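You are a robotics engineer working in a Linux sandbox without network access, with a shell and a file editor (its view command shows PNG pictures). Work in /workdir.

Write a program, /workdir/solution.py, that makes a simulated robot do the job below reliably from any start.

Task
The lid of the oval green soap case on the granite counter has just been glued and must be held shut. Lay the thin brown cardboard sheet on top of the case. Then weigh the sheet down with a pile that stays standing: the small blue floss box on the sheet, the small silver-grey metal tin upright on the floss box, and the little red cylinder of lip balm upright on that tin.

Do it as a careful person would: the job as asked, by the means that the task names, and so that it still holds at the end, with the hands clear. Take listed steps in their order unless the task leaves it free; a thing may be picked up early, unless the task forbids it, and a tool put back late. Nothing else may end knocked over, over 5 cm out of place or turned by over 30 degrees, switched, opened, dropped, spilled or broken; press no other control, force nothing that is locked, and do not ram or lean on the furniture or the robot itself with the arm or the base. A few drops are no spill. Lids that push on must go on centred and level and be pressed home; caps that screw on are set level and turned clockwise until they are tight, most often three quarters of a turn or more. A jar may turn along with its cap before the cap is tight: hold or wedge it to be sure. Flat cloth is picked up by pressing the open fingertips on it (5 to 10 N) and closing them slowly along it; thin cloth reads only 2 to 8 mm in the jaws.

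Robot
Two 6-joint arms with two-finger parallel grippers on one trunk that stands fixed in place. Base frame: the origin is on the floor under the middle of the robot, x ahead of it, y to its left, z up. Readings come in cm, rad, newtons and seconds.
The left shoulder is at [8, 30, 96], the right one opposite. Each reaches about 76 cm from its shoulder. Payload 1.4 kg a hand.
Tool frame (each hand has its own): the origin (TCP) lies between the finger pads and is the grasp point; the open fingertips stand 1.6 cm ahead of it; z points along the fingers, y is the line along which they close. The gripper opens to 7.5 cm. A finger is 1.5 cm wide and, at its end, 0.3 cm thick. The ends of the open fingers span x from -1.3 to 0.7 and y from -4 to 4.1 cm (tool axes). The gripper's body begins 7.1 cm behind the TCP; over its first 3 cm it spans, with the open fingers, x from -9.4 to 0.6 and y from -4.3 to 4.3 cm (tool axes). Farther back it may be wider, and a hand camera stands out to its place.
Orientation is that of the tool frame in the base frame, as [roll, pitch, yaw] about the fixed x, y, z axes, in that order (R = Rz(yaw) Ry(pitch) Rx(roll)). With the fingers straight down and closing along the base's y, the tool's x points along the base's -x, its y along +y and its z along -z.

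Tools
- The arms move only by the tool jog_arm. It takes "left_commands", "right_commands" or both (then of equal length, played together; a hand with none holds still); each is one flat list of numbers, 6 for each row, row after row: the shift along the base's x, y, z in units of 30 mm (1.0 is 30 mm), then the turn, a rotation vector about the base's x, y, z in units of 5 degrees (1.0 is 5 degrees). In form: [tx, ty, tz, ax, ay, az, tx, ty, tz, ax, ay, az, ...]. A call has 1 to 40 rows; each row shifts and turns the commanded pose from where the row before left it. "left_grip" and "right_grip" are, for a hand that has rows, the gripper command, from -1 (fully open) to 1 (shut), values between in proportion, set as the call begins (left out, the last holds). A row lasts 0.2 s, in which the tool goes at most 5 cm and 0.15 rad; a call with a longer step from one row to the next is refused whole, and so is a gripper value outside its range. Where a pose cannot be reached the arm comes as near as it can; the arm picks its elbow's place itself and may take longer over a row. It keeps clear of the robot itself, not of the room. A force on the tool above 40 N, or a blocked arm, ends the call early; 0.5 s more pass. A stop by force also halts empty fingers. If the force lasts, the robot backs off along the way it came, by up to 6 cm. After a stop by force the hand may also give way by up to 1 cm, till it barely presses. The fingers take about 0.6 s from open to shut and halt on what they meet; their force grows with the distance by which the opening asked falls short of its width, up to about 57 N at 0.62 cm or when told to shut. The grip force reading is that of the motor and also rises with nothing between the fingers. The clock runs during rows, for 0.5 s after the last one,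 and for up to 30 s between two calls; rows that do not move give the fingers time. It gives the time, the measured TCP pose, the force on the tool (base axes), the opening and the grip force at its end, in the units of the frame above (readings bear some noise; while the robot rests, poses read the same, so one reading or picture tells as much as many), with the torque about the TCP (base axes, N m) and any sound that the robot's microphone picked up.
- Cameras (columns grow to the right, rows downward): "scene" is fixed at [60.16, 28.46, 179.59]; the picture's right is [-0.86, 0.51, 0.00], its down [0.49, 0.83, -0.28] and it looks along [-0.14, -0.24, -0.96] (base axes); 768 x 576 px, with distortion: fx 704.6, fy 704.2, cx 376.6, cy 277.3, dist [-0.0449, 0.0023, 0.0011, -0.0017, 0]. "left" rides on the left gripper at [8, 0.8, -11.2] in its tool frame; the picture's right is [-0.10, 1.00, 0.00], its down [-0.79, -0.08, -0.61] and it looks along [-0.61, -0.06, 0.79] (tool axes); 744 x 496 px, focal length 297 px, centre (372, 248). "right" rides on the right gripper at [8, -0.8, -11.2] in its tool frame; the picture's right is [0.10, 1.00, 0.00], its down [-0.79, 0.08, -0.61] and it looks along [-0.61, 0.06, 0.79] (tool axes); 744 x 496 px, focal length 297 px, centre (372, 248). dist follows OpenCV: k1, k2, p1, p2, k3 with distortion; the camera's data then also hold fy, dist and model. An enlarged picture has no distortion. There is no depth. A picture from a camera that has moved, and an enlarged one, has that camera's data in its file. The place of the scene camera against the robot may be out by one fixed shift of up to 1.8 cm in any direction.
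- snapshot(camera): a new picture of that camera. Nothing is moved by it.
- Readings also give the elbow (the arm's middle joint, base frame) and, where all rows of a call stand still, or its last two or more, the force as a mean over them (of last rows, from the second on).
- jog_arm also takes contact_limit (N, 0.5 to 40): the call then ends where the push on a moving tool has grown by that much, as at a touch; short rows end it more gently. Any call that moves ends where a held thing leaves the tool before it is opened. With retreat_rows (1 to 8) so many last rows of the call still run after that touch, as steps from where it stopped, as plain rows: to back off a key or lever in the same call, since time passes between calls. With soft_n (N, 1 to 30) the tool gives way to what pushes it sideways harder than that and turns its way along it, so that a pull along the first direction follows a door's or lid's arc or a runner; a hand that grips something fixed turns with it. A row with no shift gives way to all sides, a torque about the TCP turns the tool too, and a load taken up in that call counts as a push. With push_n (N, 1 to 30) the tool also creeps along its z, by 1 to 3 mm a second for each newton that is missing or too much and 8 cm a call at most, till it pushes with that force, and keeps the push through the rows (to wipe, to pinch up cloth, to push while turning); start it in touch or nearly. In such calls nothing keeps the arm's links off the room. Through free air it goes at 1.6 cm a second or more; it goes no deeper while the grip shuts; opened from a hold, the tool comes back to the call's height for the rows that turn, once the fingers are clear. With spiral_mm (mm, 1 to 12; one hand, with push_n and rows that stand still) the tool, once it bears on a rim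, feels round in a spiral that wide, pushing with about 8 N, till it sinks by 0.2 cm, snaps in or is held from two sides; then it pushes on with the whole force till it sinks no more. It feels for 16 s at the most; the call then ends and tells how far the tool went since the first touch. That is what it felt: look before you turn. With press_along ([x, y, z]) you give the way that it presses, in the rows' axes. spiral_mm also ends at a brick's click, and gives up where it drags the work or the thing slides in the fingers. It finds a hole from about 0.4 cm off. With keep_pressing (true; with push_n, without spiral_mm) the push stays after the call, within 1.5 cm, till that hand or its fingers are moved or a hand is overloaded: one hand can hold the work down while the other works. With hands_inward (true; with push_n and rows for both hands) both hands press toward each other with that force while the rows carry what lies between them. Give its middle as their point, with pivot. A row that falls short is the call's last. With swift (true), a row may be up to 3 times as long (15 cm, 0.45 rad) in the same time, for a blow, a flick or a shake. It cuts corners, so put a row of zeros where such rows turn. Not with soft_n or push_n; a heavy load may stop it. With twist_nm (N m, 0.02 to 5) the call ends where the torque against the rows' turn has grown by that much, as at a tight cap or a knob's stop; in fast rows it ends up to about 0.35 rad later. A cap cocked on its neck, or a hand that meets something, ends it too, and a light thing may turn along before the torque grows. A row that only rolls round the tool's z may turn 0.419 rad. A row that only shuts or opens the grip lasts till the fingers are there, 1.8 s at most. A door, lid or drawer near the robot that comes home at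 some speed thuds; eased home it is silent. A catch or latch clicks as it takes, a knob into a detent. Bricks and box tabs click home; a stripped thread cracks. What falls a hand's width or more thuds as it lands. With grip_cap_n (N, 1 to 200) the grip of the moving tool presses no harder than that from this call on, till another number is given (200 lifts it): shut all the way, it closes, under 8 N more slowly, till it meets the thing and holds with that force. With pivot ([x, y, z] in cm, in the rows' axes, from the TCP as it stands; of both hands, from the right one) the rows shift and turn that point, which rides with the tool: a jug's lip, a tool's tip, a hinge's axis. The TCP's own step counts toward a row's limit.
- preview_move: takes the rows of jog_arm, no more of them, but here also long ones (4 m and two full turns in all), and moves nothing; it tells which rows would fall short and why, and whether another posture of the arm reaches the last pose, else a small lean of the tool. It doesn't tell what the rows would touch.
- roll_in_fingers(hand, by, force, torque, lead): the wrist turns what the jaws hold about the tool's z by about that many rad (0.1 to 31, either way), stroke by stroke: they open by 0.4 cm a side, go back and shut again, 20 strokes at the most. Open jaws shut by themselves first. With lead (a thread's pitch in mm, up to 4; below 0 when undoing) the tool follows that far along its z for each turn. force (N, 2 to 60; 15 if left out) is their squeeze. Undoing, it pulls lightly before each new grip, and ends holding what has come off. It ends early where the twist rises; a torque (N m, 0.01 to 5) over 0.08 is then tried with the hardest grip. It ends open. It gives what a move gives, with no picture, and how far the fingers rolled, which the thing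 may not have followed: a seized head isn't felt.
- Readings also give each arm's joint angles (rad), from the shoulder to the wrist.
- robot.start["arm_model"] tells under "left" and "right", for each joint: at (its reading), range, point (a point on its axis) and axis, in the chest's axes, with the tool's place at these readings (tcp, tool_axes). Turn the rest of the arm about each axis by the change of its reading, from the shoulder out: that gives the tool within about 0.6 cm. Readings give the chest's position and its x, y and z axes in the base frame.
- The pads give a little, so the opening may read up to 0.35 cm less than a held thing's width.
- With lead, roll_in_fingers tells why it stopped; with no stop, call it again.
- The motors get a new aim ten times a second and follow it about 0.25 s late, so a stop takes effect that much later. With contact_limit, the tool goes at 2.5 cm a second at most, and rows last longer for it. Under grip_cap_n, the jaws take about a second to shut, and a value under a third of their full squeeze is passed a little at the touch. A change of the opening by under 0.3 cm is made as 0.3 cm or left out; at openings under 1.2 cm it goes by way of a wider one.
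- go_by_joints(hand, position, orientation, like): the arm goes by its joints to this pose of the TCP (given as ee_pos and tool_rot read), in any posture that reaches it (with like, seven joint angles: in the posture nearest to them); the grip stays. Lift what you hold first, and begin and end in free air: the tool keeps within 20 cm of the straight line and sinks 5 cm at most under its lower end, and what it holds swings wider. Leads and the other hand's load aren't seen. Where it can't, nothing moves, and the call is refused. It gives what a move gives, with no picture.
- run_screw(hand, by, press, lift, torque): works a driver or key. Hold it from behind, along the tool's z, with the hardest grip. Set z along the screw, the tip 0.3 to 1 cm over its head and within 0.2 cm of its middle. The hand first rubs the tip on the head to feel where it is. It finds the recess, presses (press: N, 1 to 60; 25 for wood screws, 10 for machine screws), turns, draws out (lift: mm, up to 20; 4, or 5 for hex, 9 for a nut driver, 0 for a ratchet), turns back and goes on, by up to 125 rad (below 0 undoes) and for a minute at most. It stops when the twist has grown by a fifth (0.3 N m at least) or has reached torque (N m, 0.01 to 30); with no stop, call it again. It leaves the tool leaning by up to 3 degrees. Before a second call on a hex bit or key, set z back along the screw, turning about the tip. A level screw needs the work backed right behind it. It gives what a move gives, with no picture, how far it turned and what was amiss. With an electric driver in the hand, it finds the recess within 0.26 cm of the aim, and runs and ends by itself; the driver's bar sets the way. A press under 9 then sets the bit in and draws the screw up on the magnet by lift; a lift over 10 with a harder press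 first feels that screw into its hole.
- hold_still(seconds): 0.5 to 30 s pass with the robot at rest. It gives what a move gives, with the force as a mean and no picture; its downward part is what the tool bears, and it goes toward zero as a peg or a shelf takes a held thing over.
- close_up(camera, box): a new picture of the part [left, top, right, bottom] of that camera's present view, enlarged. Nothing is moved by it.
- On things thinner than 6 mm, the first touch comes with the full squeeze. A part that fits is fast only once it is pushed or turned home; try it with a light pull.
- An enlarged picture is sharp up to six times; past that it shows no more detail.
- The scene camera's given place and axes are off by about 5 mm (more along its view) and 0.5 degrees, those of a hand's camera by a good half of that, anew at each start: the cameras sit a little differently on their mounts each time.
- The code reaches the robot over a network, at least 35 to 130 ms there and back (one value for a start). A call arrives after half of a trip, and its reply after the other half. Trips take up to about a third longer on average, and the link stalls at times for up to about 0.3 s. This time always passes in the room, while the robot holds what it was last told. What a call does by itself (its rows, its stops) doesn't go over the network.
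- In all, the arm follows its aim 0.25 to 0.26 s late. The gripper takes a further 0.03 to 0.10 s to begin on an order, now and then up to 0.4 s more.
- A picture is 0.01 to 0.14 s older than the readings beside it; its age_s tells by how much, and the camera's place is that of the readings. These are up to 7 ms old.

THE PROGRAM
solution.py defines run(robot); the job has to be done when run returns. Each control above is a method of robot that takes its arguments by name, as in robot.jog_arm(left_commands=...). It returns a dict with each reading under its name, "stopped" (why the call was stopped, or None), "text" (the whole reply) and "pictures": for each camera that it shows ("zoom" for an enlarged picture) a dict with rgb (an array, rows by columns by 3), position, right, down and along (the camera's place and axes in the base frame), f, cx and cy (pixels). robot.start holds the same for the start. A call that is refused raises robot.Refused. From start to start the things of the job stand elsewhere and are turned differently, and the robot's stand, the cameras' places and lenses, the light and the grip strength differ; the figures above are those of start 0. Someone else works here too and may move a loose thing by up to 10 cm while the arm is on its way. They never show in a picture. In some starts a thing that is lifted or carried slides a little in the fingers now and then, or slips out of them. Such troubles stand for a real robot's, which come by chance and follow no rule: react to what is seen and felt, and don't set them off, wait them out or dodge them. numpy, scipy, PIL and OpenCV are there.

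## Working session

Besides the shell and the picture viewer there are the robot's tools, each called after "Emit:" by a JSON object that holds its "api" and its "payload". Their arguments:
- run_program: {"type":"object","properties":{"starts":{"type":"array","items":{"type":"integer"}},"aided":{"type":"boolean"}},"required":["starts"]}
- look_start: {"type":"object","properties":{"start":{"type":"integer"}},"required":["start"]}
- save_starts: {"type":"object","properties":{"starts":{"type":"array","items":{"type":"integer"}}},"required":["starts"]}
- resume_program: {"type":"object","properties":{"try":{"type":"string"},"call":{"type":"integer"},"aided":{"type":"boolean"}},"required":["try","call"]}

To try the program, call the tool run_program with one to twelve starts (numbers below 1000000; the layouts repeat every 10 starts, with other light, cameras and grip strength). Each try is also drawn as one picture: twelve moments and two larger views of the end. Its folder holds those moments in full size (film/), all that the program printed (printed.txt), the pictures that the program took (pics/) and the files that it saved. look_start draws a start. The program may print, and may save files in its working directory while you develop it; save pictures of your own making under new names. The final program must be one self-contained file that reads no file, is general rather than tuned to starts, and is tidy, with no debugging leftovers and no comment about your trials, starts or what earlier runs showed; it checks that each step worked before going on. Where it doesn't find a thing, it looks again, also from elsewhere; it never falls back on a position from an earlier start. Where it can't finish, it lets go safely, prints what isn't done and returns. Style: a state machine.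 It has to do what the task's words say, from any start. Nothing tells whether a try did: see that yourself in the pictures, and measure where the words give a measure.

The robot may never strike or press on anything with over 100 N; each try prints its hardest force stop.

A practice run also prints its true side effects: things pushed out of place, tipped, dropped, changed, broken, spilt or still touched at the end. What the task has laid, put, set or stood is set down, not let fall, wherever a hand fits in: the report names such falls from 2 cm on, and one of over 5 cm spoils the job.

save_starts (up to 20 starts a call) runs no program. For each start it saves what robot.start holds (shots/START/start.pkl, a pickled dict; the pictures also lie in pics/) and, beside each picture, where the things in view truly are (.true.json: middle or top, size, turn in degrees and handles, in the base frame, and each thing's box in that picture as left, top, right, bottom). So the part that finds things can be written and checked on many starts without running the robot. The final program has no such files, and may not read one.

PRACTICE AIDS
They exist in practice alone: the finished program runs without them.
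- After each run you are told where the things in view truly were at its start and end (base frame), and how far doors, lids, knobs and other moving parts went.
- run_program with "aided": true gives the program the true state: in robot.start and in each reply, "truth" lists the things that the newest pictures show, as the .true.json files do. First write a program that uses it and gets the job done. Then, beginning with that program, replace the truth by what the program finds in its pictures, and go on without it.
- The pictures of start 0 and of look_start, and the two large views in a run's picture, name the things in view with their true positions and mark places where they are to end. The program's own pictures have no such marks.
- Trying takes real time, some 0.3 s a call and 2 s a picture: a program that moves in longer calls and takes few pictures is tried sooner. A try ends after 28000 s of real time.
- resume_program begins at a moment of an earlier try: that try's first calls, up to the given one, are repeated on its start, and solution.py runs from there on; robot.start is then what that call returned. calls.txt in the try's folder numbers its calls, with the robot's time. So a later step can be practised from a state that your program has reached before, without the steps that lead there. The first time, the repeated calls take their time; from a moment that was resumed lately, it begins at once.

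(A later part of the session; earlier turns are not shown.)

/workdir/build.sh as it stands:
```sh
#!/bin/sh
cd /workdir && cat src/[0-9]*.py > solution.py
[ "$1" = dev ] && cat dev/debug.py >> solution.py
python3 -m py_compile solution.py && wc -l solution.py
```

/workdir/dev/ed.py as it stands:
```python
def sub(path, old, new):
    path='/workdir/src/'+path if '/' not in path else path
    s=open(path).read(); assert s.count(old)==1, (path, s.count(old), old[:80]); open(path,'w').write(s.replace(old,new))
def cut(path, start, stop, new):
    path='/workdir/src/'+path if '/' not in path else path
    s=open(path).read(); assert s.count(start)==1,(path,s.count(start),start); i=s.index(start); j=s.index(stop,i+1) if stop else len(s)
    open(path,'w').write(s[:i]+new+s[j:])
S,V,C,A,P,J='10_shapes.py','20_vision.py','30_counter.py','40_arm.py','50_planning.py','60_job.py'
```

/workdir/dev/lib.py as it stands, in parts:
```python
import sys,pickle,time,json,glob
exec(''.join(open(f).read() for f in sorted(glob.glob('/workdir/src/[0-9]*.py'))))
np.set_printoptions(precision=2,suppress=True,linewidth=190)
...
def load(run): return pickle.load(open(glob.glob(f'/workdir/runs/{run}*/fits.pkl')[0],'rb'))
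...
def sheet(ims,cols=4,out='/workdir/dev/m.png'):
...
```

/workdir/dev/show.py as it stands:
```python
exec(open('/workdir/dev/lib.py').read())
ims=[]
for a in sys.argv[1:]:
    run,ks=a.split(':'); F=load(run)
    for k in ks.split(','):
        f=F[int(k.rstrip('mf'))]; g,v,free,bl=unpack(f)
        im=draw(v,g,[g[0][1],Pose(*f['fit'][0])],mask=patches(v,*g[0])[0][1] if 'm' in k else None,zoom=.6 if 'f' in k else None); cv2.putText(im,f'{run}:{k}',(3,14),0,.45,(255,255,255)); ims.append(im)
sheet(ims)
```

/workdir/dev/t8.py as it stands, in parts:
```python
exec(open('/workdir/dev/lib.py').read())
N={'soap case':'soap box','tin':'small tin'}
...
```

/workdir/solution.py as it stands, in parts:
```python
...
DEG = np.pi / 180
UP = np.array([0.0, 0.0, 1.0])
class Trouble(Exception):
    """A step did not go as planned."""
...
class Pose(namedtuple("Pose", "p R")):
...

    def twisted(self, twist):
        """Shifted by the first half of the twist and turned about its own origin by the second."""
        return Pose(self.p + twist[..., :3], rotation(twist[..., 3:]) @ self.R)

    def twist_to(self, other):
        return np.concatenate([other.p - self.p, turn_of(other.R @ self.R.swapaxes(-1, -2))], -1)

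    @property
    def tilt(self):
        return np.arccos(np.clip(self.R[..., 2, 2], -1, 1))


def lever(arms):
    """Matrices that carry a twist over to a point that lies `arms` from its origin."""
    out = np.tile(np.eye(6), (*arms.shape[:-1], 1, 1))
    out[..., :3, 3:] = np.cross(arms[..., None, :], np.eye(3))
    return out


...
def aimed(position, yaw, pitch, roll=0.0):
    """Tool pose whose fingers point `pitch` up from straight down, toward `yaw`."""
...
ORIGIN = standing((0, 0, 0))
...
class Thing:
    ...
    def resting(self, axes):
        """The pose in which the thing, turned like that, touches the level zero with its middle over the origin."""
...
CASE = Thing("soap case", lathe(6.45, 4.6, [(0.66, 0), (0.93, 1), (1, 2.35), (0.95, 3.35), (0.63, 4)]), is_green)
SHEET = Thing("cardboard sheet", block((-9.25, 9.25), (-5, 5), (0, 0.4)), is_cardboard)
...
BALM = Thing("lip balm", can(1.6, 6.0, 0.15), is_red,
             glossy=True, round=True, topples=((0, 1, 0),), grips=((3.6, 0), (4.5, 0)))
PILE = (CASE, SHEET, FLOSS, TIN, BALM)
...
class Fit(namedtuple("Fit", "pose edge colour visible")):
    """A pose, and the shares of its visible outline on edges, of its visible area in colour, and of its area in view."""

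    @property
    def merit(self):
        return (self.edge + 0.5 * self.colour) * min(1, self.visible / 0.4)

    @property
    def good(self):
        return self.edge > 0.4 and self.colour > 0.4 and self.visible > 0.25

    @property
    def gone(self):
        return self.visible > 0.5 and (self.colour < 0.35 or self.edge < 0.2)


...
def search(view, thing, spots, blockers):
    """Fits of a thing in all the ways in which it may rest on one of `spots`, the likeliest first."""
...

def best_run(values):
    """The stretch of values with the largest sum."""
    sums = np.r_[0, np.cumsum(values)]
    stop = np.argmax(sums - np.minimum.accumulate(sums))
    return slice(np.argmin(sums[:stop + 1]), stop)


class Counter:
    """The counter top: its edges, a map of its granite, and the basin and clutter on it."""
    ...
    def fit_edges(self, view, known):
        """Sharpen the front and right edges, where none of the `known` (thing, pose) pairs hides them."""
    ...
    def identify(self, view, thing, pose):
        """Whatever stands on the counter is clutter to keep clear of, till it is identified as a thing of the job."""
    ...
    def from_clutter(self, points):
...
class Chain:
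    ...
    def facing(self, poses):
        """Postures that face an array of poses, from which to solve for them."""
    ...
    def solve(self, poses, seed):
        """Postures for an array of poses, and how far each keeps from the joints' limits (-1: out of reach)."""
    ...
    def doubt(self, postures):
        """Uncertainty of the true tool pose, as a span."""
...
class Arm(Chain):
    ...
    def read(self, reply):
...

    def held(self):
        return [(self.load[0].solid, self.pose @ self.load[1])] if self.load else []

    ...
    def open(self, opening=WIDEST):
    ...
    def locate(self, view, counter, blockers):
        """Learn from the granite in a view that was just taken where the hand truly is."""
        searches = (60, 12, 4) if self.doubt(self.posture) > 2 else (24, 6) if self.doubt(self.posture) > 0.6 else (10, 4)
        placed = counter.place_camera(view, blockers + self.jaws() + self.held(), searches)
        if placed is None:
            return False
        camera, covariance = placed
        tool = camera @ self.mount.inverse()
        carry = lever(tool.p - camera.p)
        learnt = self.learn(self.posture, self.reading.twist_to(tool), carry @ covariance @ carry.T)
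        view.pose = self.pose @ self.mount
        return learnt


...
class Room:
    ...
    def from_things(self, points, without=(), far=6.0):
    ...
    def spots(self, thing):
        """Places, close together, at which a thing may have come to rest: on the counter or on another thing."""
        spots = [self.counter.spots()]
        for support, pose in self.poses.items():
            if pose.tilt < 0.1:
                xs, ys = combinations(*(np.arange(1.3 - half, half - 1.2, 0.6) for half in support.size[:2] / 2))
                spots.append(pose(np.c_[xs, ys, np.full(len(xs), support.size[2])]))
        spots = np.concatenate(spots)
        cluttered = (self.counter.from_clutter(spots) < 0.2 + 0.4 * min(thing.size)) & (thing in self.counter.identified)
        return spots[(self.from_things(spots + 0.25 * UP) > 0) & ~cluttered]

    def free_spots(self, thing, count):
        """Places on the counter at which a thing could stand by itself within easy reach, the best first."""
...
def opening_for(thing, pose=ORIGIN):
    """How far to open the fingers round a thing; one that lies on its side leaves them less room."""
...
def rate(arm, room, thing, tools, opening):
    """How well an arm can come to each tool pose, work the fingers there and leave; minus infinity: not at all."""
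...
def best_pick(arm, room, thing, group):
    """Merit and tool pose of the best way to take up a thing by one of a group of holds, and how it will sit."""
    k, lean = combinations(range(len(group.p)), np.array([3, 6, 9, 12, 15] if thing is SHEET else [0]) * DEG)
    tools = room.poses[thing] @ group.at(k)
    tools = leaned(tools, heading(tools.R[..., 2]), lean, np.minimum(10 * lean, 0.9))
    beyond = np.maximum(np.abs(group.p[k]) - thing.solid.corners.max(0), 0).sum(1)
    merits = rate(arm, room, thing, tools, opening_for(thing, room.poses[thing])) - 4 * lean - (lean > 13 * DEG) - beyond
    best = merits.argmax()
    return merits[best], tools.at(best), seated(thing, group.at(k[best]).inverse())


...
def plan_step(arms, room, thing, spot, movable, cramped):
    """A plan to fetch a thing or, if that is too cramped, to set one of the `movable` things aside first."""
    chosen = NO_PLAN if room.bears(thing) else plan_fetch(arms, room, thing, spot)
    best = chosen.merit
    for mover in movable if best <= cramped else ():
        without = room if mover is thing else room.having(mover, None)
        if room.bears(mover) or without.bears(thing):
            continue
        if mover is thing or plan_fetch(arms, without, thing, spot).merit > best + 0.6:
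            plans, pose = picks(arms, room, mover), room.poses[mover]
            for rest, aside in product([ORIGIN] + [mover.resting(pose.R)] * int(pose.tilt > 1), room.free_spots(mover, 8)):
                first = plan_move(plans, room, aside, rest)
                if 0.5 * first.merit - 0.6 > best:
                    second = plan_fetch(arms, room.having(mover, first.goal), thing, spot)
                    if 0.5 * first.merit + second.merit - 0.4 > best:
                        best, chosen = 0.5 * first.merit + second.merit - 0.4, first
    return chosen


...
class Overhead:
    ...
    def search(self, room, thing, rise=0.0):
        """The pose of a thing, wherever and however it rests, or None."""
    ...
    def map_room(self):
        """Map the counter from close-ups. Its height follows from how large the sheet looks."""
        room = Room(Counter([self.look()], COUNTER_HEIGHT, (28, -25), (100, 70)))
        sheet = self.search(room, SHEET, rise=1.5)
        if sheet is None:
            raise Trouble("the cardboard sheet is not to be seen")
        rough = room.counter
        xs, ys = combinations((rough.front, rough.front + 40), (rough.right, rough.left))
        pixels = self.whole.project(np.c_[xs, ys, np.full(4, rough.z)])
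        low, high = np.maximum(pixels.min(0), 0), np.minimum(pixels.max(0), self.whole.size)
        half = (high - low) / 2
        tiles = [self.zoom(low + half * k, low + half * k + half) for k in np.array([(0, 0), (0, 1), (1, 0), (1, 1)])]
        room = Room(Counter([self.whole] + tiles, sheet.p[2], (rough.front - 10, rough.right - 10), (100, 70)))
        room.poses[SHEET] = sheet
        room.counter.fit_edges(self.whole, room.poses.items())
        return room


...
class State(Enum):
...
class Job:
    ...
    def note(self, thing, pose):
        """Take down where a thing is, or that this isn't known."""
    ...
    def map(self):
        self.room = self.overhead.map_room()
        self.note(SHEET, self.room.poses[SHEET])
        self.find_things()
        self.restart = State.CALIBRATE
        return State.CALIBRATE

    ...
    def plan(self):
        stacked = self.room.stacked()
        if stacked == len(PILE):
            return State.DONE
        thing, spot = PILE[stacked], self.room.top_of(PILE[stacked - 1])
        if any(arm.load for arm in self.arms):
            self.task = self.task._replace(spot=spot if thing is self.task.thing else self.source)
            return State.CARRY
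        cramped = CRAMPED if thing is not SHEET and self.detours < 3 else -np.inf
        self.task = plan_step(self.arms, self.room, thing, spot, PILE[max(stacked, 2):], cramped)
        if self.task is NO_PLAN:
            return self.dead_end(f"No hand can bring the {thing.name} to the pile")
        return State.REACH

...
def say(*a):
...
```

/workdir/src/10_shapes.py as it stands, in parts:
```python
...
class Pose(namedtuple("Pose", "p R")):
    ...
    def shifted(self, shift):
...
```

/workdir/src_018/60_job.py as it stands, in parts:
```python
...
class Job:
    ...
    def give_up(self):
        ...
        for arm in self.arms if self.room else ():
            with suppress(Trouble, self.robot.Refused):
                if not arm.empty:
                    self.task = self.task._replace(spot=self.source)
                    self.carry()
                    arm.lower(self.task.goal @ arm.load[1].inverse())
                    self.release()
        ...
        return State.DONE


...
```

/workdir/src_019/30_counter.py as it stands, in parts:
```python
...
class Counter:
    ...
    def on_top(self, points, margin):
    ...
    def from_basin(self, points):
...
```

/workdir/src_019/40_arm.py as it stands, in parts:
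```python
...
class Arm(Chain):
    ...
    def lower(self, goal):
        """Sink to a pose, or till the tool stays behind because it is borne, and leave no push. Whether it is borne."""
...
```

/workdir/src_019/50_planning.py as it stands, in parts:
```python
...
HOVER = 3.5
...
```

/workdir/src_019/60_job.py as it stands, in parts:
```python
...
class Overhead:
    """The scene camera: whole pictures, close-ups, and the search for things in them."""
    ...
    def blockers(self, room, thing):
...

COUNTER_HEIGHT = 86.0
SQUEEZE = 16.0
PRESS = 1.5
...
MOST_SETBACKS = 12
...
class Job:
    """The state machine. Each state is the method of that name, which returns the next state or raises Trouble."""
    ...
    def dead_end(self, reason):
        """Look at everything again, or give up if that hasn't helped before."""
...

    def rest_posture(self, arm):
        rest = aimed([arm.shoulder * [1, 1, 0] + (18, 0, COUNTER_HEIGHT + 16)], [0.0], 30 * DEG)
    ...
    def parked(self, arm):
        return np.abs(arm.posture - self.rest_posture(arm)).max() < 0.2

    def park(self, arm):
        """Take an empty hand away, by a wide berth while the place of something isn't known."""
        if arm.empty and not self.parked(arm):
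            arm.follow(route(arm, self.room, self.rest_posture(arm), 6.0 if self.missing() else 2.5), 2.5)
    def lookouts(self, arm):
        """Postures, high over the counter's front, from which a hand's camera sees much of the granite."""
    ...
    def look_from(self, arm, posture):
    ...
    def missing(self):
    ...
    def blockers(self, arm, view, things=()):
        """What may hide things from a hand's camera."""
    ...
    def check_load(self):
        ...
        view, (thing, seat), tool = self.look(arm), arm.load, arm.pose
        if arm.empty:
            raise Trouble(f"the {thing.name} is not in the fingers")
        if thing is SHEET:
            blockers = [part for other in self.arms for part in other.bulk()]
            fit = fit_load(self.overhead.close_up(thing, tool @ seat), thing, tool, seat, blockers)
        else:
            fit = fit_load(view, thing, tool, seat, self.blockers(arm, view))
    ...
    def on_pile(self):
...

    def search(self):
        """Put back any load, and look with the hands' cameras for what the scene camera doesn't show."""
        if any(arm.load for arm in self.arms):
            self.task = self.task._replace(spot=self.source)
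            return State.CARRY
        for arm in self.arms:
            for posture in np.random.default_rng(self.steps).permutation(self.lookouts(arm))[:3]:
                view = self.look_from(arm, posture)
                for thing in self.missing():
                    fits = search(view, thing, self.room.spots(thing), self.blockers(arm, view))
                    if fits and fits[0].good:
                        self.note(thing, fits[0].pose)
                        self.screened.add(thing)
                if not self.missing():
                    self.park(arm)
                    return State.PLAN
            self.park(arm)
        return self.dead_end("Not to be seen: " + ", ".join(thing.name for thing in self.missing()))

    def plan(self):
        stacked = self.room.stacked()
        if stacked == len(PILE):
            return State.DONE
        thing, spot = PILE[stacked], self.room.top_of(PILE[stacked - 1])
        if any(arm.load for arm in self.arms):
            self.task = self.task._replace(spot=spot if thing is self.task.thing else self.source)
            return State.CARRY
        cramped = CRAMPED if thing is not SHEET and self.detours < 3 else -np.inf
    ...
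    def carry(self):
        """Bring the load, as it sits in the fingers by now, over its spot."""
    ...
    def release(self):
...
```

```bash
cd /workdir && sed "s#/workdir/dev/lib.py#/tmp/lib_old.py#" dev/t8.py > /tmp/t8old.py && sed "s#/workdir/src/#/workdir/src_019/#" dev/lib.py > /tmp/lib_old.py && python3 /tmp/t8old.py 8 13 15 16 18 23 26 27 36 46 | cut -c1-120
```

```text
8: | floss box [32.12  7.58] z88.9 tilt1.6 e0.34 c0.49 rank [] 2.1
13: | floss box [ 0.36 -0.44] z89.1 tilt1.6 e0.61 c0.69 rank [4] 2.5
15: | floss box [ 0.05 -0.53] z88.9 tilt1.6 e0.49 c0.65 rank [1] 2.6
16: | tin [ 6.14 16.19] z86.0 tilt0.0 e0.52 c0.87 rank [] 2.3
18: | floss box [31.69  6.68] z88.9 tilt1.6 e0.38 c0.71 rank [] 2.2
23: | floss box [-0.42  0.63] z89.1 tilt1.6 e0.56 c0.59 rank [] 2.4
26: | tin [11.54 15.99] z86.0 tilt0.0 e0.51 c0.87 rank [3] 2.8
27: | floss box [29.49  1.98] z89.1 tilt1.6 e0.47 c0.81 rank [2] 3.3
36: | tin [11.78 14.27] z86.0 tilt0.0 e0.58 c0.93 rank [1] 3.8
46: | tin [11.82 15.25] z86.0 tilt0.0 e0.66 c0.89 rank [4] 3.6
```

```bash
cd /workdir && python3 dev/t23.py 016_start201:tin 016_start204:tin 016_start205:tin 016_start208:tin 016_start209:tin 016_start204:lip 016_start209:lip 016_start202:lip | cut -c1-220 > /tmp/after.txt; sed "s#/workdir/dev/lib.py#/tmp/lib_old.py#" dev/t23.py > /tmp/t23old.py; python3 /tmp/t23old.py 016_start201:tin 016_start204:tin 016_start205:tin 016_start208:tin 016_start209:tin 016_start204:lip 016_start209:lip 016_start202:lip | cut -c1-220 > /tmp/before.txt; diff /tmp/before.txt /tmp/after.txt; wc -l /tmp/after.txt
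```

```text
6c6
< 016_start209:tin #464 .9 .1 0/0|.8 .4 0/0 e.54|.7 .4 0/0|.5 .3 1/3|.2 .4 6/4|.2 .4 6/4|.2 .3 0/2|.0 .4 0/3|
---
> 016_start209:tin #464 .9 .4 9/0|.8 .5 8/0|.7 .5 8/0|.2 .4 5/3|.2 .4 6/4|.2 .4 6/4|.2 .3 0/2|-.0 .4 1/3|
8c8
< 016_start209:lip #584 .2 .3 3/1|.1 .3 3/1|.0 .3 4/0|-.1 .4 4/1|.4 .4 4/1|-.1 .3 1/3|.0 .3 1/4|
---
> 016_start209:lip #584 .2 .3 3/1|.1 .3 3/1|.0 .3 4/0|.2 .3 3/1|.3 .3 3/1|.3 .3 6/3|.3 .2 6/4|
9 /tmp/after.txt
```

```bash
cd /workdir && python3 - <<'EOF'
exec(open('dev/ed.py').read())
sub(J, '''Its height follows from how large the sheet looks."""''', '''Its height follows from how large the sheet, or else the case, looks."""''')
sub(J, '''        sheet = self.search(room, SHEET, rise=1.5)
        if sheet is None:
            raise Trouble("the cardboard sheet is not to be seen")
''', '''        for gauge in (SHEET, CASE):
            pose = self.search(room, gauge, rise=1.5)
            if pose:
                break
        else:
            raise Trouble("neither the cardboard sheet nor the soap case is to be seen")
''')
sub(J, "tiles, sheet.p[2], (rough", "tiles, pose.p[2], (rough")
sub(J, "        room.poses[SHEET] = sheet\n", "        room.poses[gauge] = pose\n        room.counter.identify(self.whole, gauge, pose)\n")
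sub(J, "        self.note(SHEET, self.room.poses[SHEET])\n", "")
sub(J, """        room.counter.identify(self.whole, gauge, pose)
        room.counter.fit_edges(self.whole, room.poses.items())
""", """        room.counter.fit_edges(self.whole, room.poses.items())
        room.counter.identify(self.whole, gauge, pose)
""")
sub(J, """        if stacked == len(PILE):
            return State.DONE
""", """        if stacked == len(PILE):
            print("The pile stands on the soap case.")
            return State.DONE
""")
EOF
./build.sh; awk 'length>120{print FILENAME":"FNR": "length}' src/*.py; python3 -m pyflakes solution.py 2>&1 | head; python3 - <<'EOF'
import ast,re,collections
s=open('/workdir/solution.py').read(); t=ast.parse(s)
words=collections.Counter(re.findall(r'\w+',s))
names=[n.name for n in ast.walk(t) if isinstance(n,(ast.FunctionDef,ast.ClassDef))]+[a.asname or a.name for n in ast.walk(t) if isinstance(n,(ast.Import,ast.ImportFrom)) for a in n.names]+[x.id for n in ast.walk(t) if isinstance(n,ast.Assign) for tg in n.targets for x in ast.walk(tg) if isinstance(x,ast.Name)]
print([n for n in set(names) if words[n]<2])
for f in ast.walk(t):
    if isinstance(f,ast.FunctionDef):
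        used={x.id for x in ast.walk(f) if isinstance(x,ast.Name) and isinstance(x.ctx,ast.Load)}
        un=[a.arg for a in f.args.args if a.arg not in used]+[x.id for x in ast.walk(f) if isinstance(x,ast.Name) and isinstance(x.ctx,ast.Store) and x.id not in used and x.id!='_']
        if un: print(f.name,un)
EOF
cat dev/hook_topple.py
```

```text
1858 solution.py
src/20_vision.py:113: 121
src/40_arm.py:279: 122
src/50_planning.py:80: 121
src/50_planning.py:224: 121
src/50_planning.py:334: 123
python3.13: No module named pyflakes
['survey', 'align', 'set_down', 'give_up', '__call__', 'calibrate', 'grasp', '__matmul__', 'recover', 'unfold']
rest_posture ['self']


# ======== practice hook: tip the tin and the balm over once, to practise taking them up again
_grasp2, DONE_ONCE = Job.grasp, set()
def grasp2(self):
    out = _grasp2(self); arm, thing = self.task.arm, self.task.thing
    if thing in (TIN, BALM) and thing not in DONE_ONCE and self.on_pile():
        DONE_ONCE.add(thing)
        pinch = arm.pose.R[:, 1]; ahead = np.cross(pinch, UP); ahead *= np.sign(ahead @ arm.pose.R[:, 2])
        arm.slide(np.r_[0, 0, 0, np.cross(UP, ahead) * 38 * DEG], 1.0)
        low = (arm.pose @ arm.load[1])(thing.solid.corners)[:, 2].min() - self.room.counter.z
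        arm.slide(np.r_[0, 0, 0.2 - low, 0, 0, 0])
        arm.open(); arm.opening = 0.0
        if thing is TIN and 40 < self.room.counter.front < 46:
            say('  !! HOOK pretends the other end is the top'); arm.load = thing, arm.load[1] @ thing.flip
        raise Trouble('hook: tipped it over')
    return out
Job.grasp = grasp2
```

```bash
cd /workdir && python3 - <<'EOF'
exec(open('dev/ed.py').read())
sub(V, '''"""A pose, and the shares of its visible outline on edges, of its visible area in colour, and of its area in view."""''',
       '''"""A pose with three shares: of its visible outline on edges, of its visible area in colour, of it in view."""''')
sub(A, """        searches = (60, 12, 4) if self.doubt(self.posture) > 2 else (24, 6) if self.doubt(self.posture) > 0.6 else (10, 4)
""", """        doubt = self.doubt(self.posture)
        searches = (60, 12, 4) if doubt > 2 else (24, 6) if doubt > 0.6 else (10, 4)
""")
sub(P, """        cluttered = (self.counter.from_clutter(spots) < 0.2 + 0.4 * min(thing.size)) & (thing in self.counter.identified)
        return spots[(self.from_things(spots + 0.25 * UP) > 0) & ~cluttered]
""", """        if thing in self.counter.identified:
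            spots = spots[self.counter.from_clutter(spots) >= 0.2 + 0.4 * min(thing.size)]
        return spots[self.from_things(spots + 0.25 * UP) > 0]
""")
sub(P, """    merits = rate(arm, room, thing, tools, opening_for(thing, room.poses[thing])) - 4 * lean - (lean > 13 * DEG) - beyond
""", """    merits = rate(arm, room, thing, tools, opening_for(thing, room.poses[thing]))
    merits -= 4 * lean + (lean > 13 * DEG) + beyond
""")
sub(P, """            for rest, aside in product([ORIGIN] + [mover.resting(pose.R)] * int(pose.tilt > 1), room.free_spots(mover, 8)):
""", """            rests = [ORIGIN, mover.resting(pose.R)] if pose.tilt > 1 else [ORIGIN]
            for rest, aside in product(rests, room.free_spots(mover, 8)):
""")
# the rest posture belongs to the arm
cut(J, "    def rest_posture(self, arm):", "    def park(self, arm):", "")
sub(A, """    def held(self):
""", """    @property
    def rest_posture(self):
        rest = aimed([self.shoulder * [1, 1, 0] + (18, 0, COUNTER_HEIGHT + 16)], [0.0], 30 * DEG)
        return self.solve(rest, self.facing(rest))[0][0]

    @property
    def parked(self):
        return np.abs(self.posture - self.rest_posture).max() < 0.2

    def held(self):
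""")
s=open('src/60_job.py').read().replace('self.rest_posture(arm)','arm.rest_posture').replace('self.parked(arm)','arm.parked').replace('COUNTER_HEIGHT = 86.0\n','')
open('src/60_job.py','w').write(s)
sub(C, "def best_run(values):", "COUNTER_HEIGHT = 86.0  # a first guess, till the height is measured\n\n\ndef best_run(values):")
EOF
cat > dev/hook_hide.py <<'EOF'


# ======== practice hook (layout 3): the overhead search misses the sheet till a hand has seen it; give up while holding the balm
def layout3(counter, base=0):
    return 40 < counter.front < 45 and -8 < counter.right < -3
_osearch, SEEN = Overhead.search, []
def osearch(self, room, thing, rise=0.0):
    if thing is SHEET and not SEEN and layout3(room.counter):
        say('  !! HOOK hides the sheet'); return None
    return _osearch(self, room, thing, rise)
Overhead.search = osearch
_plan3, _carry3 = Job.plan, Job.carry
def plan3(self):
    SEEN.append(1); return _plan3(self)
def carry3(self):
    out = _carry3(self)
    if layout3(self.room.counter) and self.task.thing is BALM and self.on_pile():
        say('  !! HOOK gives up'); self.setbacks = MOST_SETBACKS
    return out
Job.plan, Job.carry = plan3, carry3
EOF
sed -i 's/and self.on_pile():$/and self.on_pile() and not layout3(self.room.counter):/; s/if thing is TIN and 40 < self.room.counter.front < 46:/if thing is TIN and 40 < self.room.counter.front < 46:/' dev/hook_topple.py
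./build.sh dev && cat dev/hook_hide.py dev/hook_topple.py >> solution.py && python3 -m py_compile solution.py; awk 'length>120{print FILENAME":"FNR": "length}' src/*.py; grep -n "parked\|rest_posture" src/*.py | cut -c1-130; python3 dev/t16.py 0 9 2>&1 | tail -12 | cut -c1-150
```

```text
1961 solution.py
src/40_arm.py:163:    def rest_posture(self):
src/40_arm.py:168:    def parked(self):
src/40_arm.py:169:        return np.abs(self.posture - self.rest_posture).max() < 0.2
src/60_job.py:162:        if arm.empty and not arm.parked:
src/60_job.py:163:            arm.follow(route(arm, self.room, arm.rest_posture, 6.0 if self.missing() else 2.5), 2.5)
src/60_job.py:290:            arm.follow(np.array([arm.posture, arm.rest_posture]), 2.5)
src/60_job.py:449:        if not arm or arm.parked:
0: |  r -1.7 [ 7.5 -5. ] y0 p78 > y53 p87 6s |  l -1.5 [2.3 1.2] y0 p65 > y-30 p65 1s |  l -0.4 [4.2 0. ] y-8 p70 > y-30 p70 4s |  r -0.4 [3.6 0. ] y3
9: |  r -1.6 [ 7.5 -5. ] y0 p78 > y42 p87 6s | ASIDE floss box l -2.0 [2.3 1.2] y-10 p80 > y6 p80 17s |  r -0.9 [2.3 0. ] y6 p65 > y22 p65 5s |  r -0.
```

Emit:
{"api": "run_program", "payload": {"starts": [323,321,325,328], "aided": true}}

```text
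start 323: the program ran to its end; ended at 177 s after 227 calls; force stops 0; side effects: card sheet is still touched; picture: runs/020_start323/film.png
truly, at the start (base frame, cm): cardboard sheet middle [45.5, 8.2, 86.2], turned -90.0 degrees; soap box middle [66.1, -0.1, 88.0], turned 157.0 degrees; floss box middle [45.7, 36.5, 87.5], turned 131.0 degrees; small tin middle [56.6, 35.6, 89.5], turned 64.0 degrees; lip balm middle [49.0, 19.1, 89.0], turned -90.0 degrees; body lotion bottle middle [50.0, 46.0, 93.3], turned -40.0 degrees; body lotion pump middle [49.7, 45.6, 103.0], slid to -0.0 (shut 0.0, open 1.3); hand wash bottle middle [57.5, 46.2, 91.8], turned -10.0 degrees; hand wash pump middle [57.4, 45.9, 100.0], slid to -0.0 (shut 0.0, open 1.3); soap tub middle [68.5, 43.6, 89.0], turned -90.0 degrees; round soap cake middle [68.5, 43.6, 90.5], turned -90.0 degrees; lid middle [64.5, -55.2, 77.7], turned -100.0 degrees; stand mirror glass middle [56.5, -47.5, 58.5], turned to 0.0 degrees (shut -30.0, open 45.0); washbasin tap middle [75.7, 43.0, 107.1], turned to 0.0 degrees (shut 0.0, open 120.0); cleaning alcohol bottle middle [64.5, -55.2, 64.4], turned -100.0 degrees; stand mirror middle [56.3, -47.5, 54.3], turned -82.0 degrees
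truly, at the end (base frame, cm): cardboard sheet middle [45.5, 8.6, 89.2], turned -86.0 degrees; soap box middle [66.1, -0.1, 88.0], turned 157.0 degrees; floss box middle [45.7, 36.5, 87.5], turned 131.0 degrees; small tin middle [56.6, 35.6, 89.5], turned 64.0 degrees; lip balm middle [49.1, 20.3, 89.0], turned -82.0 degrees; body lotion pump middle [49.7, 45.6, 103.0], slid to -0.0 (shut 0.0, open 1.3); body lotion bottle middle [50.0, 46.0, 93.3], turned -40.0 degrees; hand wash pump middle [57.4, 45.9, 100.0], slid to -0.0 (shut 0.0, open 1.3); hand wash bottle middle [57.5, 46.2, 91.8], turned -10.0 degrees; soap sliver middle [83.0, 0.0, 86.3], turned -90.0 degrees; round soap cake middle [68.5, 43.6, 90.5], turned -90.0 degrees; soap tub middle [68.5, 43.6, 89.0], turned -90.0 degrees
truly, parts that move: body lotion pump slides from 0 (shut) to 13 (open) mm: -0 at the start, -0 to -0 on the way, -0 at the end; hand wash pump slides from 0 (shut) to 13 (open) mm: -0 at the start, -0 to -0 on the way, -0 at the end; stand mirror glass turns from -30 (shut) to 45 (open) degrees: 0 at the start, 0 to 0 on the way, 0 at the end; washbasin tap turns from 0 (shut) to 120 (open) degrees: 0 at the start, 0 to 0 on the way, 0 at the end
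No hand can bring the cardboard sheet to the pile
CARRY: the right arm has no clear way
CARRY: the right arm has no clear way
CARRY: the right arm has no clear way
CARRY: the right arm has no clear way
CARRY: the right arm has no clear way
CARRY: the right arm has no clear way
CARRY: the right arm has no clear way
CARRY: the right arm has no clear way
CARRY: the right arm has no clear way
CARRY: the right arm has no clear way
CARRY: the right arm has no clear way
CARRY: the right arm has no clear way
Not on the pile: cardboard sheet, floss box, tin, lip balm
stacked 1 setbacks 12 detours 0 calls 227 real 434s

start 321: the program ran to its end; ended at 354 s after 251 calls; force stops 0; side effects: small tin tipped; picture: runs/020_start321/film.png
truly, at the start (base frame, cm): cardboard sheet middle [45.5, 18.2, 86.2], turned -90.0 degrees; soap box middle [64.0, 10.1, 88.0], turned 179.0 degrees; floss box middle [53.3, 48.0, 87.5], turned -86.0 degrees; small tin middle [51.9, 36.1, 89.5], turned 13.0 degrees; lip balm middle [49.0, 29.1, 89.0], turned -90.0 degrees; body lotion bottle middle [50.0, 56.0, 93.3], turned -40.0 degrees; body lotion pump middle [49.7, 55.6, 103.0], slid to -0.0 (shut 0.0, open 1.3); hand wash bottle middle [57.5, 56.2, 91.8], turned -10.0 degrees; hand wash pump middle [57.4, 55.9, 100.0], slid to -0.0 (shut 0.0, open 1.3); stand mirror glass middle [56.5, -37.5, 58.5], turned to 0.0 degrees (shut -30.0, open 45.0); soap tub middle [68.5, 53.6, 89.0], turned -90.0 degrees; round soap cake middle [68.5, 53.6, 90.5], turned -90.0 degrees; cleaning alcohol bottle middle [64.5, -45.2, 64.4], turned -100.0 degrees; bag of rags middle [60.8, -54.8, 66.5]; wooden box middle [46.5, -48.2, 55.0], turned -87.0 degrees; stand mirror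 middle [56.3, -37.5, 54.3], turned -82.0 degrees
truly, at the end (base frame, cm): cardboard sheet middle [64.1, 10.2, 90.2], turned -55.0 degrees; soap box middle [64.0, 10.1, 88.0], turned 179.0 degrees; floss box middle [64.0, 10.4, 91.9], turned 162.0 degrees; small tin middle [48.9, 6.7, 88.4], turned 57.0 degrees; lip balm middle [49.0, 29.2, 89.0], turned -90.0 degrees; body lotion pump middle [49.7, 55.6, 103.0], slid to -0.0 (shut 0.0, open 1.3); body lotion bottle middle [50.0, 56.0, 93.3], turned -40.0 degrees; hand wash pump middle [57.4, 55.9, 100.0], slid to -0.0 (shut 0.0, open 1.3); hand wash bottle middle [57.5, 56.2, 91.8], turned -10.0 degrees
truly, parts that move: body lotion pump slides from 0 (shut) to 13 (open) mm: -0 at the start, -0 to -0 on the way, -0 at the end; hand wash pump slides from 0 (shut) to 13 (open) mm: -0 at the start, -0 to -0 on the way, -0 at the end; stand mirror glass turns from -30 (shut) to 45 (open) degrees: 0 at the start, 0 to 0 on the way, 0 at the end; washbasin tap turns from 0 (shut) to 120 (open) degrees: 0 at the start, 0 to 0 on the way, 0 at the end
GRASP: hook: tipped it over
No hand can bring the tin to the pile
No hand can bring the tin to the pile
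No hand can bring the tin to the pile
Not on the pile: tin, lip balm
stacked 3 setbacks 1 detours 1 calls 251 real 683s

start 325: the program ran to its end; ended at 331 s after 235 calls; force stops 0; side effects: small tin tipped; small tin was dropped, not set down; picture: runs/020_start325/film.png
truly, at the start (base frame, cm): cardboard sheet middle [40.5, 8.2, 86.2], turned -90.0 degrees; soap box middle [58.2, -1.0, 88.0], turned -17.0 degrees; floss box middle [43.9, 36.0, 87.5], turned 164.0 degrees; small tin middle [46.8, 26.3, 89.5], turned -129.0 degrees; lip balm middle [44.0, 19.1, 89.0], turned -90.0 degrees; body lotion bottle middle [45.0, 46.0, 93.3], turned -40.0 degrees; body lotion pump middle [44.7, 45.6, 103.0], slid to -0.0 (shut 0.0, open 1.3); hand wash bottle middle [52.5, 46.2, 91.8], turned -10.0 degrees; lid middle [59.5, -55.2, 77.7], turned -100.0 degrees; soap tub middle [63.5, 43.6, 89.0], turned -90.0 degrees; stand mirror glass middle [51.5, -47.5, 58.5], turned to 0.0 degrees (shut -30.0, open 45.0); cleaning alcohol bottle middle [59.5, -55.2, 64.4], turned -100.0 degrees; stand mirror middle [51.3, -47.5, 54.3], turned -82.0 degrees; rag middle [81.8, -30.8, 78.6], its own corners [[81.1, -25.6, 76.6], [88.7, -28.6, 76.6], [78.6, -38.5, 78.6], [83.2, -34.3, 77.3]], 38% lying open; cotton pad pack middle [82.5, -39.3, 85.7], turned -102.0 degrees; bag of rags middle [55.8, -64.8, 66.5]
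truly, at the end (base frame, cm): cardboard sheet middle [58.4, -1.3, 90.2], turned -50.0 degrees; soap box middle [58.2, -1.0, 88.0], turned -17.0 degrees; floss box middle [58.3, -1.3, 91.9], turned 148.0 degrees; small tin middle [67.8, 23.8, 76.2], turned -154.0 degrees; lip balm middle [44.0, 19.3, 89.0], turned -89.0 degrees; body lotion pump middle [44.7, 45.6, 103.0], slid to -0.0 (shut 0.0, open 1.3); body lotion bottle middle [45.0, 46.0, 93.3], turned -40.0 degrees; round soap cake middle [63.5, 43.6, 90.5], turned -90.0 degrees; soap tub middle [63.5, 43.6, 89.0], turned -90.0 degrees
truly, parts that move: body lotion pump slides from 0 (shut) to 13 (open) mm: -0 at the start, -0 to -0 on the way, -0 at the end; stand mirror glass turns from -30 (shut) to 45 (open) degrees: 0 at the start, 0 to 0 on the way, 0 at the end; hand wash pump slides from 0 (shut) to 13 (open) mm: -0 at the start, -0 to -0 on the way, -0 at the end; washbasin tap turns from 0 (shut) to 120 (open) degrees: 0 at the start, 0 to 0 on the way, 0 at the end
GRASP: hook: tipped it over
No hand can bring the tin to the pile
No hand can bring the tin to the pile
No hand can bring the tin to the pile
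Not on the pile: tin, lip balm
stacked 3 setbacks 1 detours 1 calls 235 real 604s

start 328: the program ran to its end; ended at 563 s after 373 calls; force stops 0; side effects: red tin tipped; picture: runs/020_start328/film.png
truly, at the start (base frame, cm): cardboard sheet middle [50.5, 13.2, 86.2], turned -90.0 degrees; soap box middle [62.9, 4.6, 88.0], turned -95.0 degrees; floss box middle [51.2, 34.3, 87.5], turned -21.0 degrees; small tin middle [61.1, 40.1, 89.5], turned -26.0 degrees; lip balm middle [54.0, 24.1, 89.0], turned -90.0 degrees; body lotion bottle middle [55.0, 51.0, 93.3], turned -40.0 degrees; body lotion pump middle [54.7, 50.6, 103.0], slid to -0.0 (shut 0.0, open 1.3); hand wash bottle middle [62.5, 51.2, 91.8], turned -10.0 degrees; hand wash pump middle [62.4, 50.9, 100.0], slid to -0.0 (shut 0.0, open 1.3); lid middle [69.5, -50.2, 77.7], turned -100.0 degrees; soap tub middle [73.5, 48.6, 89.0], turned -90.0 degrees; round soap cake middle [73.5, 48.6, 90.5], turned -90.0 degrees; stand mirror glass middle [61.5, -42.5, 58.5], turned to 0.0 degrees (shut -30.0, open 45.0); wooden box middle [51.5, -53.2, 55.0], turned -87.0 degrees; cleaning alcohol bottle middle [69.5, -50.2, 64.4], turned -100.0 degrees
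truly, at the end (base frame, cm): cardboard sheet middle [62.8, 4.6, 90.2], turned -83.0 degrees; soap box middle [62.9, 4.6, 88.0], turned -95.0 degrees; floss box middle [62.7, 4.7, 91.9], turned -24.0 degrees; small tin middle [62.8, 4.5, 96.9], turned -44.0 degrees; lip balm middle [62.9, 4.3, 103.4], turned 12.0 degrees; body lotion pump middle [54.7, 50.6, 103.0], slid to -0.0 (shut 0.0, open 1.3); body lotion bottle middle [55.0, 51.0, 93.3], turned -40.0 degrees; hand wash pump middle [62.4, 50.9, 100.0], slid to -0.0 (shut 0.0, open 1.3); hand wash bottle middle [62.5, 51.2, 91.8], turned -10.0 degrees
truly, parts that move: body lotion pump slides from 0 (shut) to 13 (open) mm: -0 at the start, -0 to -0 on the way, -0 at the end; hand wash pump slides from 0 (shut) to 13 (open) mm: -0 at the start, -0 to -0 on the way, -0 at the end; stand mirror glass turns from -30 (shut) to 45 (open) degrees: 0 at the start, 0 to 0 on the way, 0 at the end; washbasin tap turns from 0 (shut) to 120 (open) degrees: 0 at the start, 0 to 0 on the way, 0 at the end
GRASP: hook: tipped it over
GRASP: hook: tipped it over
The pile stands on the soap case.
stacked 5 setbacks 2 detours 1 calls 373 real 1035s
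```

```bash
cd /workdir; f() { sed 's/  */ /g;s/ 0\./ ./g;s/-0\./-./g' | cut -c1-150; }; grep -vE "locate|slide|scene" runs/020_start323/log.txt | grep -vE "hand .*(BAD|GONE)" | head -75 | grep -E "^[A-Z]|sheet|base|load|HOOK|case" | f | head -60
```

```text
UNFOLD call 0 t=0
MAP call 6 t=11
 !! HOOK hides the sheet
 fit#6 zoom soap casex1 d[0.08 .22 1.28] r[0. . .4] e0.95 c1.00 v1.00
 fit#7 zoom soap casex1 d[-.54 .63 1.27] r[ . . 14.8] e0.95 c1.00 v1.00
 fit#8 zoom soap casex1 d[0.93 .17 .16] r[ . . -17.2] e0.39 c1.00 v1.00 BAD
 !! HOOK hides the sheet
 fit#10 zoom soap casex1 d[-. . .] r[0. . .1] e0.96 c1.00 v1.00
 !! HOOK hides the sheet
CALIBRATE call 17 t=11
 base [-.35 .43 .85] [array([-.48, .6 , .8 ]), array([-.23, .26, .9 ])] [array([0. , .21, 1.27])]
SURVEY call 28 t=45
 !! HOOK hides the sheet
 fit#44 zoom soap casex1 d[-. . .] r[0. . .] e0.95 c1.00 v1.00
 !! HOOK hides the sheet
SEARCH call 34 t=52
 fit#45 hand cardboard sheetx1 d[ .02 -.55 . ] r[0. . 4.4] e0.45 c0.88 v0.89
 fit#47 hand cardboard sheetx1 d[-.1 -.34 . ] r[0. . 4.5] e0.41 c0.84 v0.92
 fit#48 hand cardboard sheetx1 d[-.02 .55 . ] r[0. . 2.7] e0.40 c0.71 v0.98
PLAN call 37 t=60
SURVEY call 37 t=60
 fit#53 zoom cardboard sheetx1 d[-1.28 .25 . ] r[ . . -6.2] e0.24 c0.25 v1.00 GONE
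 fit#58 zoom cardboard sheetx1 d[-.03 -.13 . ] r[0. . .4] e0.36 c0.55 v0.92 BAD
 fit#59 zoom cardboard sheetx1 d[ . -.53 . ] r[ . . -.1] e0.38 c0.58 v0.93 BAD
 fit#60 zoom cardboard sheetx1 d[-. -.02 . ] r[0. . .] e0.41 c0.58 v0.93
 fit#61 zoom soap casex1 d[-. . .] r[0. . .] e0.95 c1.00 v1.00
PLAN call 44 t=60
 cardboard sheet right merit -1.91 yaw 20 pitch 81 spot [66.1 .11 91.27] goal tilt 3 grip [-7.5 5. 1.1]
REACH call 44 t=60
 fit#62 hand soap casex1 d[ .71 .41 -.12] r[0. . 1.1] e0.82 c1.00 v0.91
 fit#71 hand cardboard sheetx1 d[ .08 -.1 .12] r[ . . -.3] e0.61 c0.79 v0.71
 fit#73 hand soap casex1 d[-.45 .27 .19] r[ . . -.] e0.89 c0.99 v1.00
 fit#82 hand cardboard sheetx1 d[-.01 -.06 .24] r[ . . -1.8] e0.78 c0.74 v0.72
 fit#84 hand soap casex1 d[-.3 .21 .24] r[0. . .6] e0.91 c0.99 v1.00
 fit#93 hand cardboard sheetx1 d[-.01 -.06 .26] r[ . . -1.9] e0.75 c0.73 v0.72
GRASP call 55 t=94
 fit#95 hand soap casex1 d[-.29 .21 .3 ] r[0. . .4] e0.95 c0.99 v1.00
 fit#104 hand cardboard sheetx1 d[-. -.14 .3 ] r[ . . -2.1] e0.79 c0.74 v0.71
 load#106 t=103 at [41.8 11. 90.9] d[ .3 -. -.1] r1 e0.35 c0.54 BAD tilt 8 w0.36 g17.2 true 8 [0.2 8.8 1.4]
CARRY call 62 t=103
RECOVER call 62 t=103
 fit#111 zoom soap casex1 d[ . -. .] r[ . . -.] e0.96 c1.00 v1.00
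 load#112 t=109 at [40.5 10. 91.8] d[ .5 -.3 -.1] r0 e0.35 c0.55 BAD tilt 9 w0.36 g17.6 true 9 [0.1 8.7 1.2]
SURVEY call 72 t=109
```

```bash
cd /workdir && python3 dev/show.py 020_start323:45f,47f,58,60
```

```text
(no output)
```

View /workdir/dev/m.png

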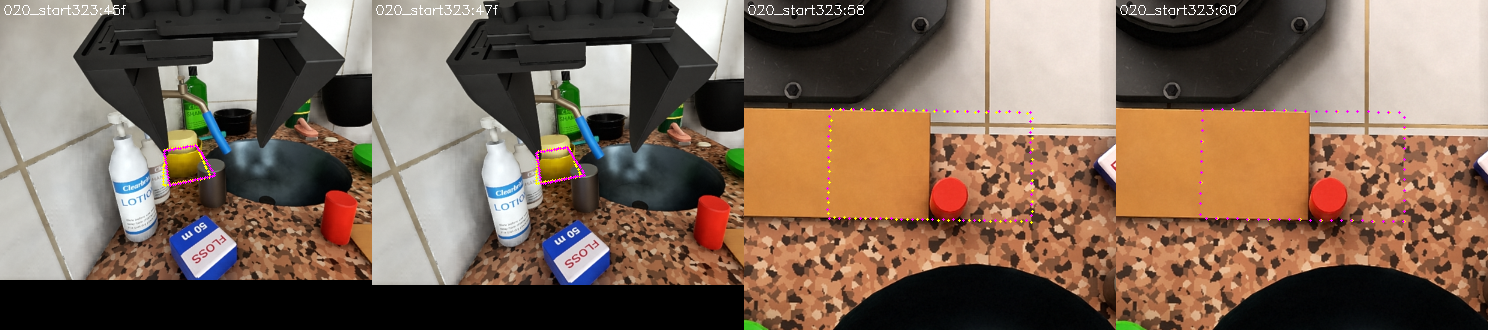

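```bash
cd /workdir && python3 - <<'EOF'
exec(open('dev/ed.py').read())
cut(J, "    def search(self):", "    def plan(self):", '''    def search(self):
        """Put back any load, and look with the hands' cameras for what the scene camera doesn't show.

        A thing counts as found once two views agree on its place.
        """
        if any(arm.load for arm in self.arms):
            self.task = self.task._replace(spot=self.source)
            return State.CARRY
        sightings = {thing: [] for thing in self.missing()}
        for arm in self.arms:
            for posture in np.random.default_rng(self.steps).permutation(self.lookouts(arm))[:5]:
                view = self.look_from(arm, posture)
                for thing in self.missing():
                    fits = search(view, thing, self.room.spots(thing), self.blockers(arm, view))
                    for fit in [fit for fit in fits if fit.good and fit.edge > 0.55][:1]:
                        middle = fit.pose(thing.solid.middle)
                        if any(np.linalg.norm(middle - other) < 0.8 for other in sightings[thing]):
                            self.note(thing, fit.pose)
                            self.screened.add(thing)
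                        sightings[thing].append(middle)
                if not self.missing():
                    self.park(arm)
                    return State.PLAN
            self.park(arm)
        return self.dead_end("Not to be seen: " + ", ".join(thing.name for thing in self.missing()))

''')
sub(J, '''    def park(self, arm):
''', '''    def put_back(self):
        """Set the load down by feel: where it came from or, with no way there, on the counter below it."""
        arm, counter = self.task.arm, self.room.counter
        with suppress(Trouble):
            if self.carry() is State.CARRY:
                return
        middle = (arm.pose @ arm.load[1])(self.task.thing.solid.middle)
        if counter.on_top(middle, 0.0) and counter.from_basin(middle) > 0 and not arm.empty:
            if arm.lower(arm.pose.shifted(-(HOVER + 2) * UP)):
                self.release()

    def park(self, arm):
''')
sub(J, '''                    if arm.empty:
                        self.park(arm)
                    elif self.carry() is State.ALIGN and arm.lower(arm.pose.shifted(-(HOVER + 2) * UP)):
                        self.release()
                        self.park(arm)
''', '''                    if not arm.empty:
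                        self.put_back()
                    self.park(arm)
''')
EOF
f() { sed 's/  */ /g;s/ 0\./ ./g;s/-0\./-./g' | cut -c1-150; }
for r in 321 328; do echo == $r; awk '/hook: tipped/{f=1} f' runs/020_start$r/log.txt | grep -E "hook|HOOK|merit|^RELEASE|zoom (tin|lip)" | grep -v BAD | f | head -34; done; cat dev/t33.py | head -20
```

```text
== 321
== 328
exec(open('/workdir/dev/lib.py').read())
# true track of a thing through a run
for a in sys.argv[1:]:
  run,name=a.split(':'); F=load(run); last=None; out=[]
  for k,f in enumerate(F):
    for t in f['truth'] or []:
        if t['name'].endswith(name):
            cur=(tuple(t['centre']),t['tilt'],t['yaw'])
            if last is None or np.linalg.norm(np.subtract(cur[0],last[0]))>.25 or abs(cur[1]-last[1])>5: out.append(f"#{k}{f['state'][:3]} {cur[0]} t{cur[1]} y{cur[2]:.0f}".replace(', ',',')); last=cur
  print(a,' | '.join(out))
```

```bash
cd /workdir && python3 dev/t33.py "020_start321:small tin" "020_start328:balm" | cut -c1-1300; for r in 321 328; do echo == $r; grep -E "HOOK|merit|zoom (tin|lip)" runs/020_start$r/log.txt | grep -v BAD | sed 's/  */ /g;s/ 0\./ ./g;s/-0\./-./g' | cut -c1-130 | tail -12; done
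```

```text
020_start321:small tin #0unf (51.9,36.1,89.5) t0 y13 | #227gra (51.6,36.0,91.0) t1 y13 | #228car (51.5,33.7,98.7) t2 y13 | #238car (47.8,25.1,98.2) t3 y14 | #248car (46.3,16.7,95.6) t3 y15 | #258car (46.7,8.5,92.9) t1 y15 | #278ali (47.0,8.3,91.0) t0 y15 | #288set (47.0,8.3,89.5) t0 y15 | #509gra (46.7,8.5,90.8) t1 y15 | #510rec (48.9,6.7,88.4) t90 y57
020_start328:balm #0unf (54.0,24.1,89.0) t0 y-90 | #517gra (53.9,24.1,90.5) t1 y-90 | #518rec (55.4,22.8,87.6) t90 y-111 | #577gra (55.1,22.8,89.1) t91 y-112 | #578car (54.2,23.4,91.5) t96 y-101 | #588car (53.2,24.8,92.2) t103 y-84 | #598car (52.6,26.2,92.3) t104 y-61 | #608car (51.9,28.1,91.3) t99 y-36 | #618car (51.9,30.1,91.2) t90 y-10 | #638ali (51.8,30.0,89.1) t90 y-10 | #648set (51.7,30.0,87.6) t90 y-10 | #704gra (51.5,30.0,89.4) t90 y-10 | #705car (54.3,25.9,92.3) t101 y-7 | #715car (55.9,21.5,94.9) t115 y-3 | #725car (57.5,16.6,98.4) t132 y2 | #735car (58.7,12.6,101.8) t151 y7 | #745car (59.1,8.1,106.0) t170 y11 | #755car (63.1,4.7,107.0) t180 y13 | #776ali (62.7,4.4,105.1) t179 y12 | #787set (62.8,4.4,103.6) t180 y12
== 321
 fit#461 zoom lip balmx1 d[-.01 .01 . ] r[0. . .] e0.85 c1.00 v1.00
 fit#462 zoom tinx1 d[-. -. .] r[0. . .] e0.78 c1.00 v1.00
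 tin left merit -.13 yaw -28 pitch 55 spot [64.19 10.51 91.66] goal tilt 0 grip [0. . 4.2]
 !! HOOK pretends the other end is the top
 fit#510 zoom lip balmx1 d[-.01 .01 . ] r[0. . .] e0.83 c1.00 v1.00
 fit#521 zoom tinx1 d[-.09 .02 . ] r[0. . .] e0.45 c0.57 v1.00
 fit#523 zoom lip balmx1 d[ .01 -.01 . ] r[0. . .] e0.84 c1.00 v1.00
 fit#524 zoom tinx1 d[ . -. .] r[0. . .] e0.46 c0.56 v1.00
 fit#527 zoom lip balmx1 d[-. . .] r[0. . .] e0.86 c1.00 v1.00
 fit#528 zoom tinx1 d[0. . .] r[0. . .] e0.46 c0.56 v1.00
 fit#531 zoom lip balmx1 d[ . -. .] r[0. . .] e0.84 c1.00 v1.00
 fit#532 zoom tinx1 d[-.01 -.01 . ] r[0. . .] e0.46 c0.56 v1.00
== 328
 lip balm left merit -.30 yaw -20 pitch 60 spot [62.3 4.79 99.3 ] goal tilt 0 grip [0. . 3.6]
 fit#518 zoom tinx1 d[-. -.01 . ] r[0. . .] e0.62 c1.00 v1.00
 fit#521 zoom lip balmx1 d[-.14 .03 . ] r[0. . .] e0.44 c1.00 v0.50
 fit#522 zoom lip balmx1 d[ .33 -.18 . ] r[-. . 2.5] e0.54 c0.60 v0.53
 fit#524 zoom tinx1 d[-. . .] r[0. . .] e0.64 c1.00 v1.00
 fit#529 zoom lip balmx1 d[-. -.01 . ] r[-. . -.2] e0.86 c1.00 v1.00
 fit#530 zoom lip balmx1 d[ .02 -. . ] r[ . -. .3] e0.86 c1.00 v1.00
 lip balm left merit -1.19 yaw -21 pitch 40 spot [51.28 30.12 84.9 ] goal tilt 90 grip [-1. . 1.5]
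 fit#658 zoom lip balmx1 d[0.04 .14 . ] r[-. . .2] e0.97 c1.00 v1.00
 fit#659 zoom tinx1 d[0. . .] r[0. . .] e0.61 c1.00 v1.00
 lip balm left merit -1.11 yaw 64 pitch 31 spot [62.29 4.79 99.3 ] goal tilt 0 grip [-.98 -.17 3.6 ]
 fit#809 zoom lip balmx1 d[ .18 -.18 . ] r[0. . .] e0.90 c1.00 v1.00
```

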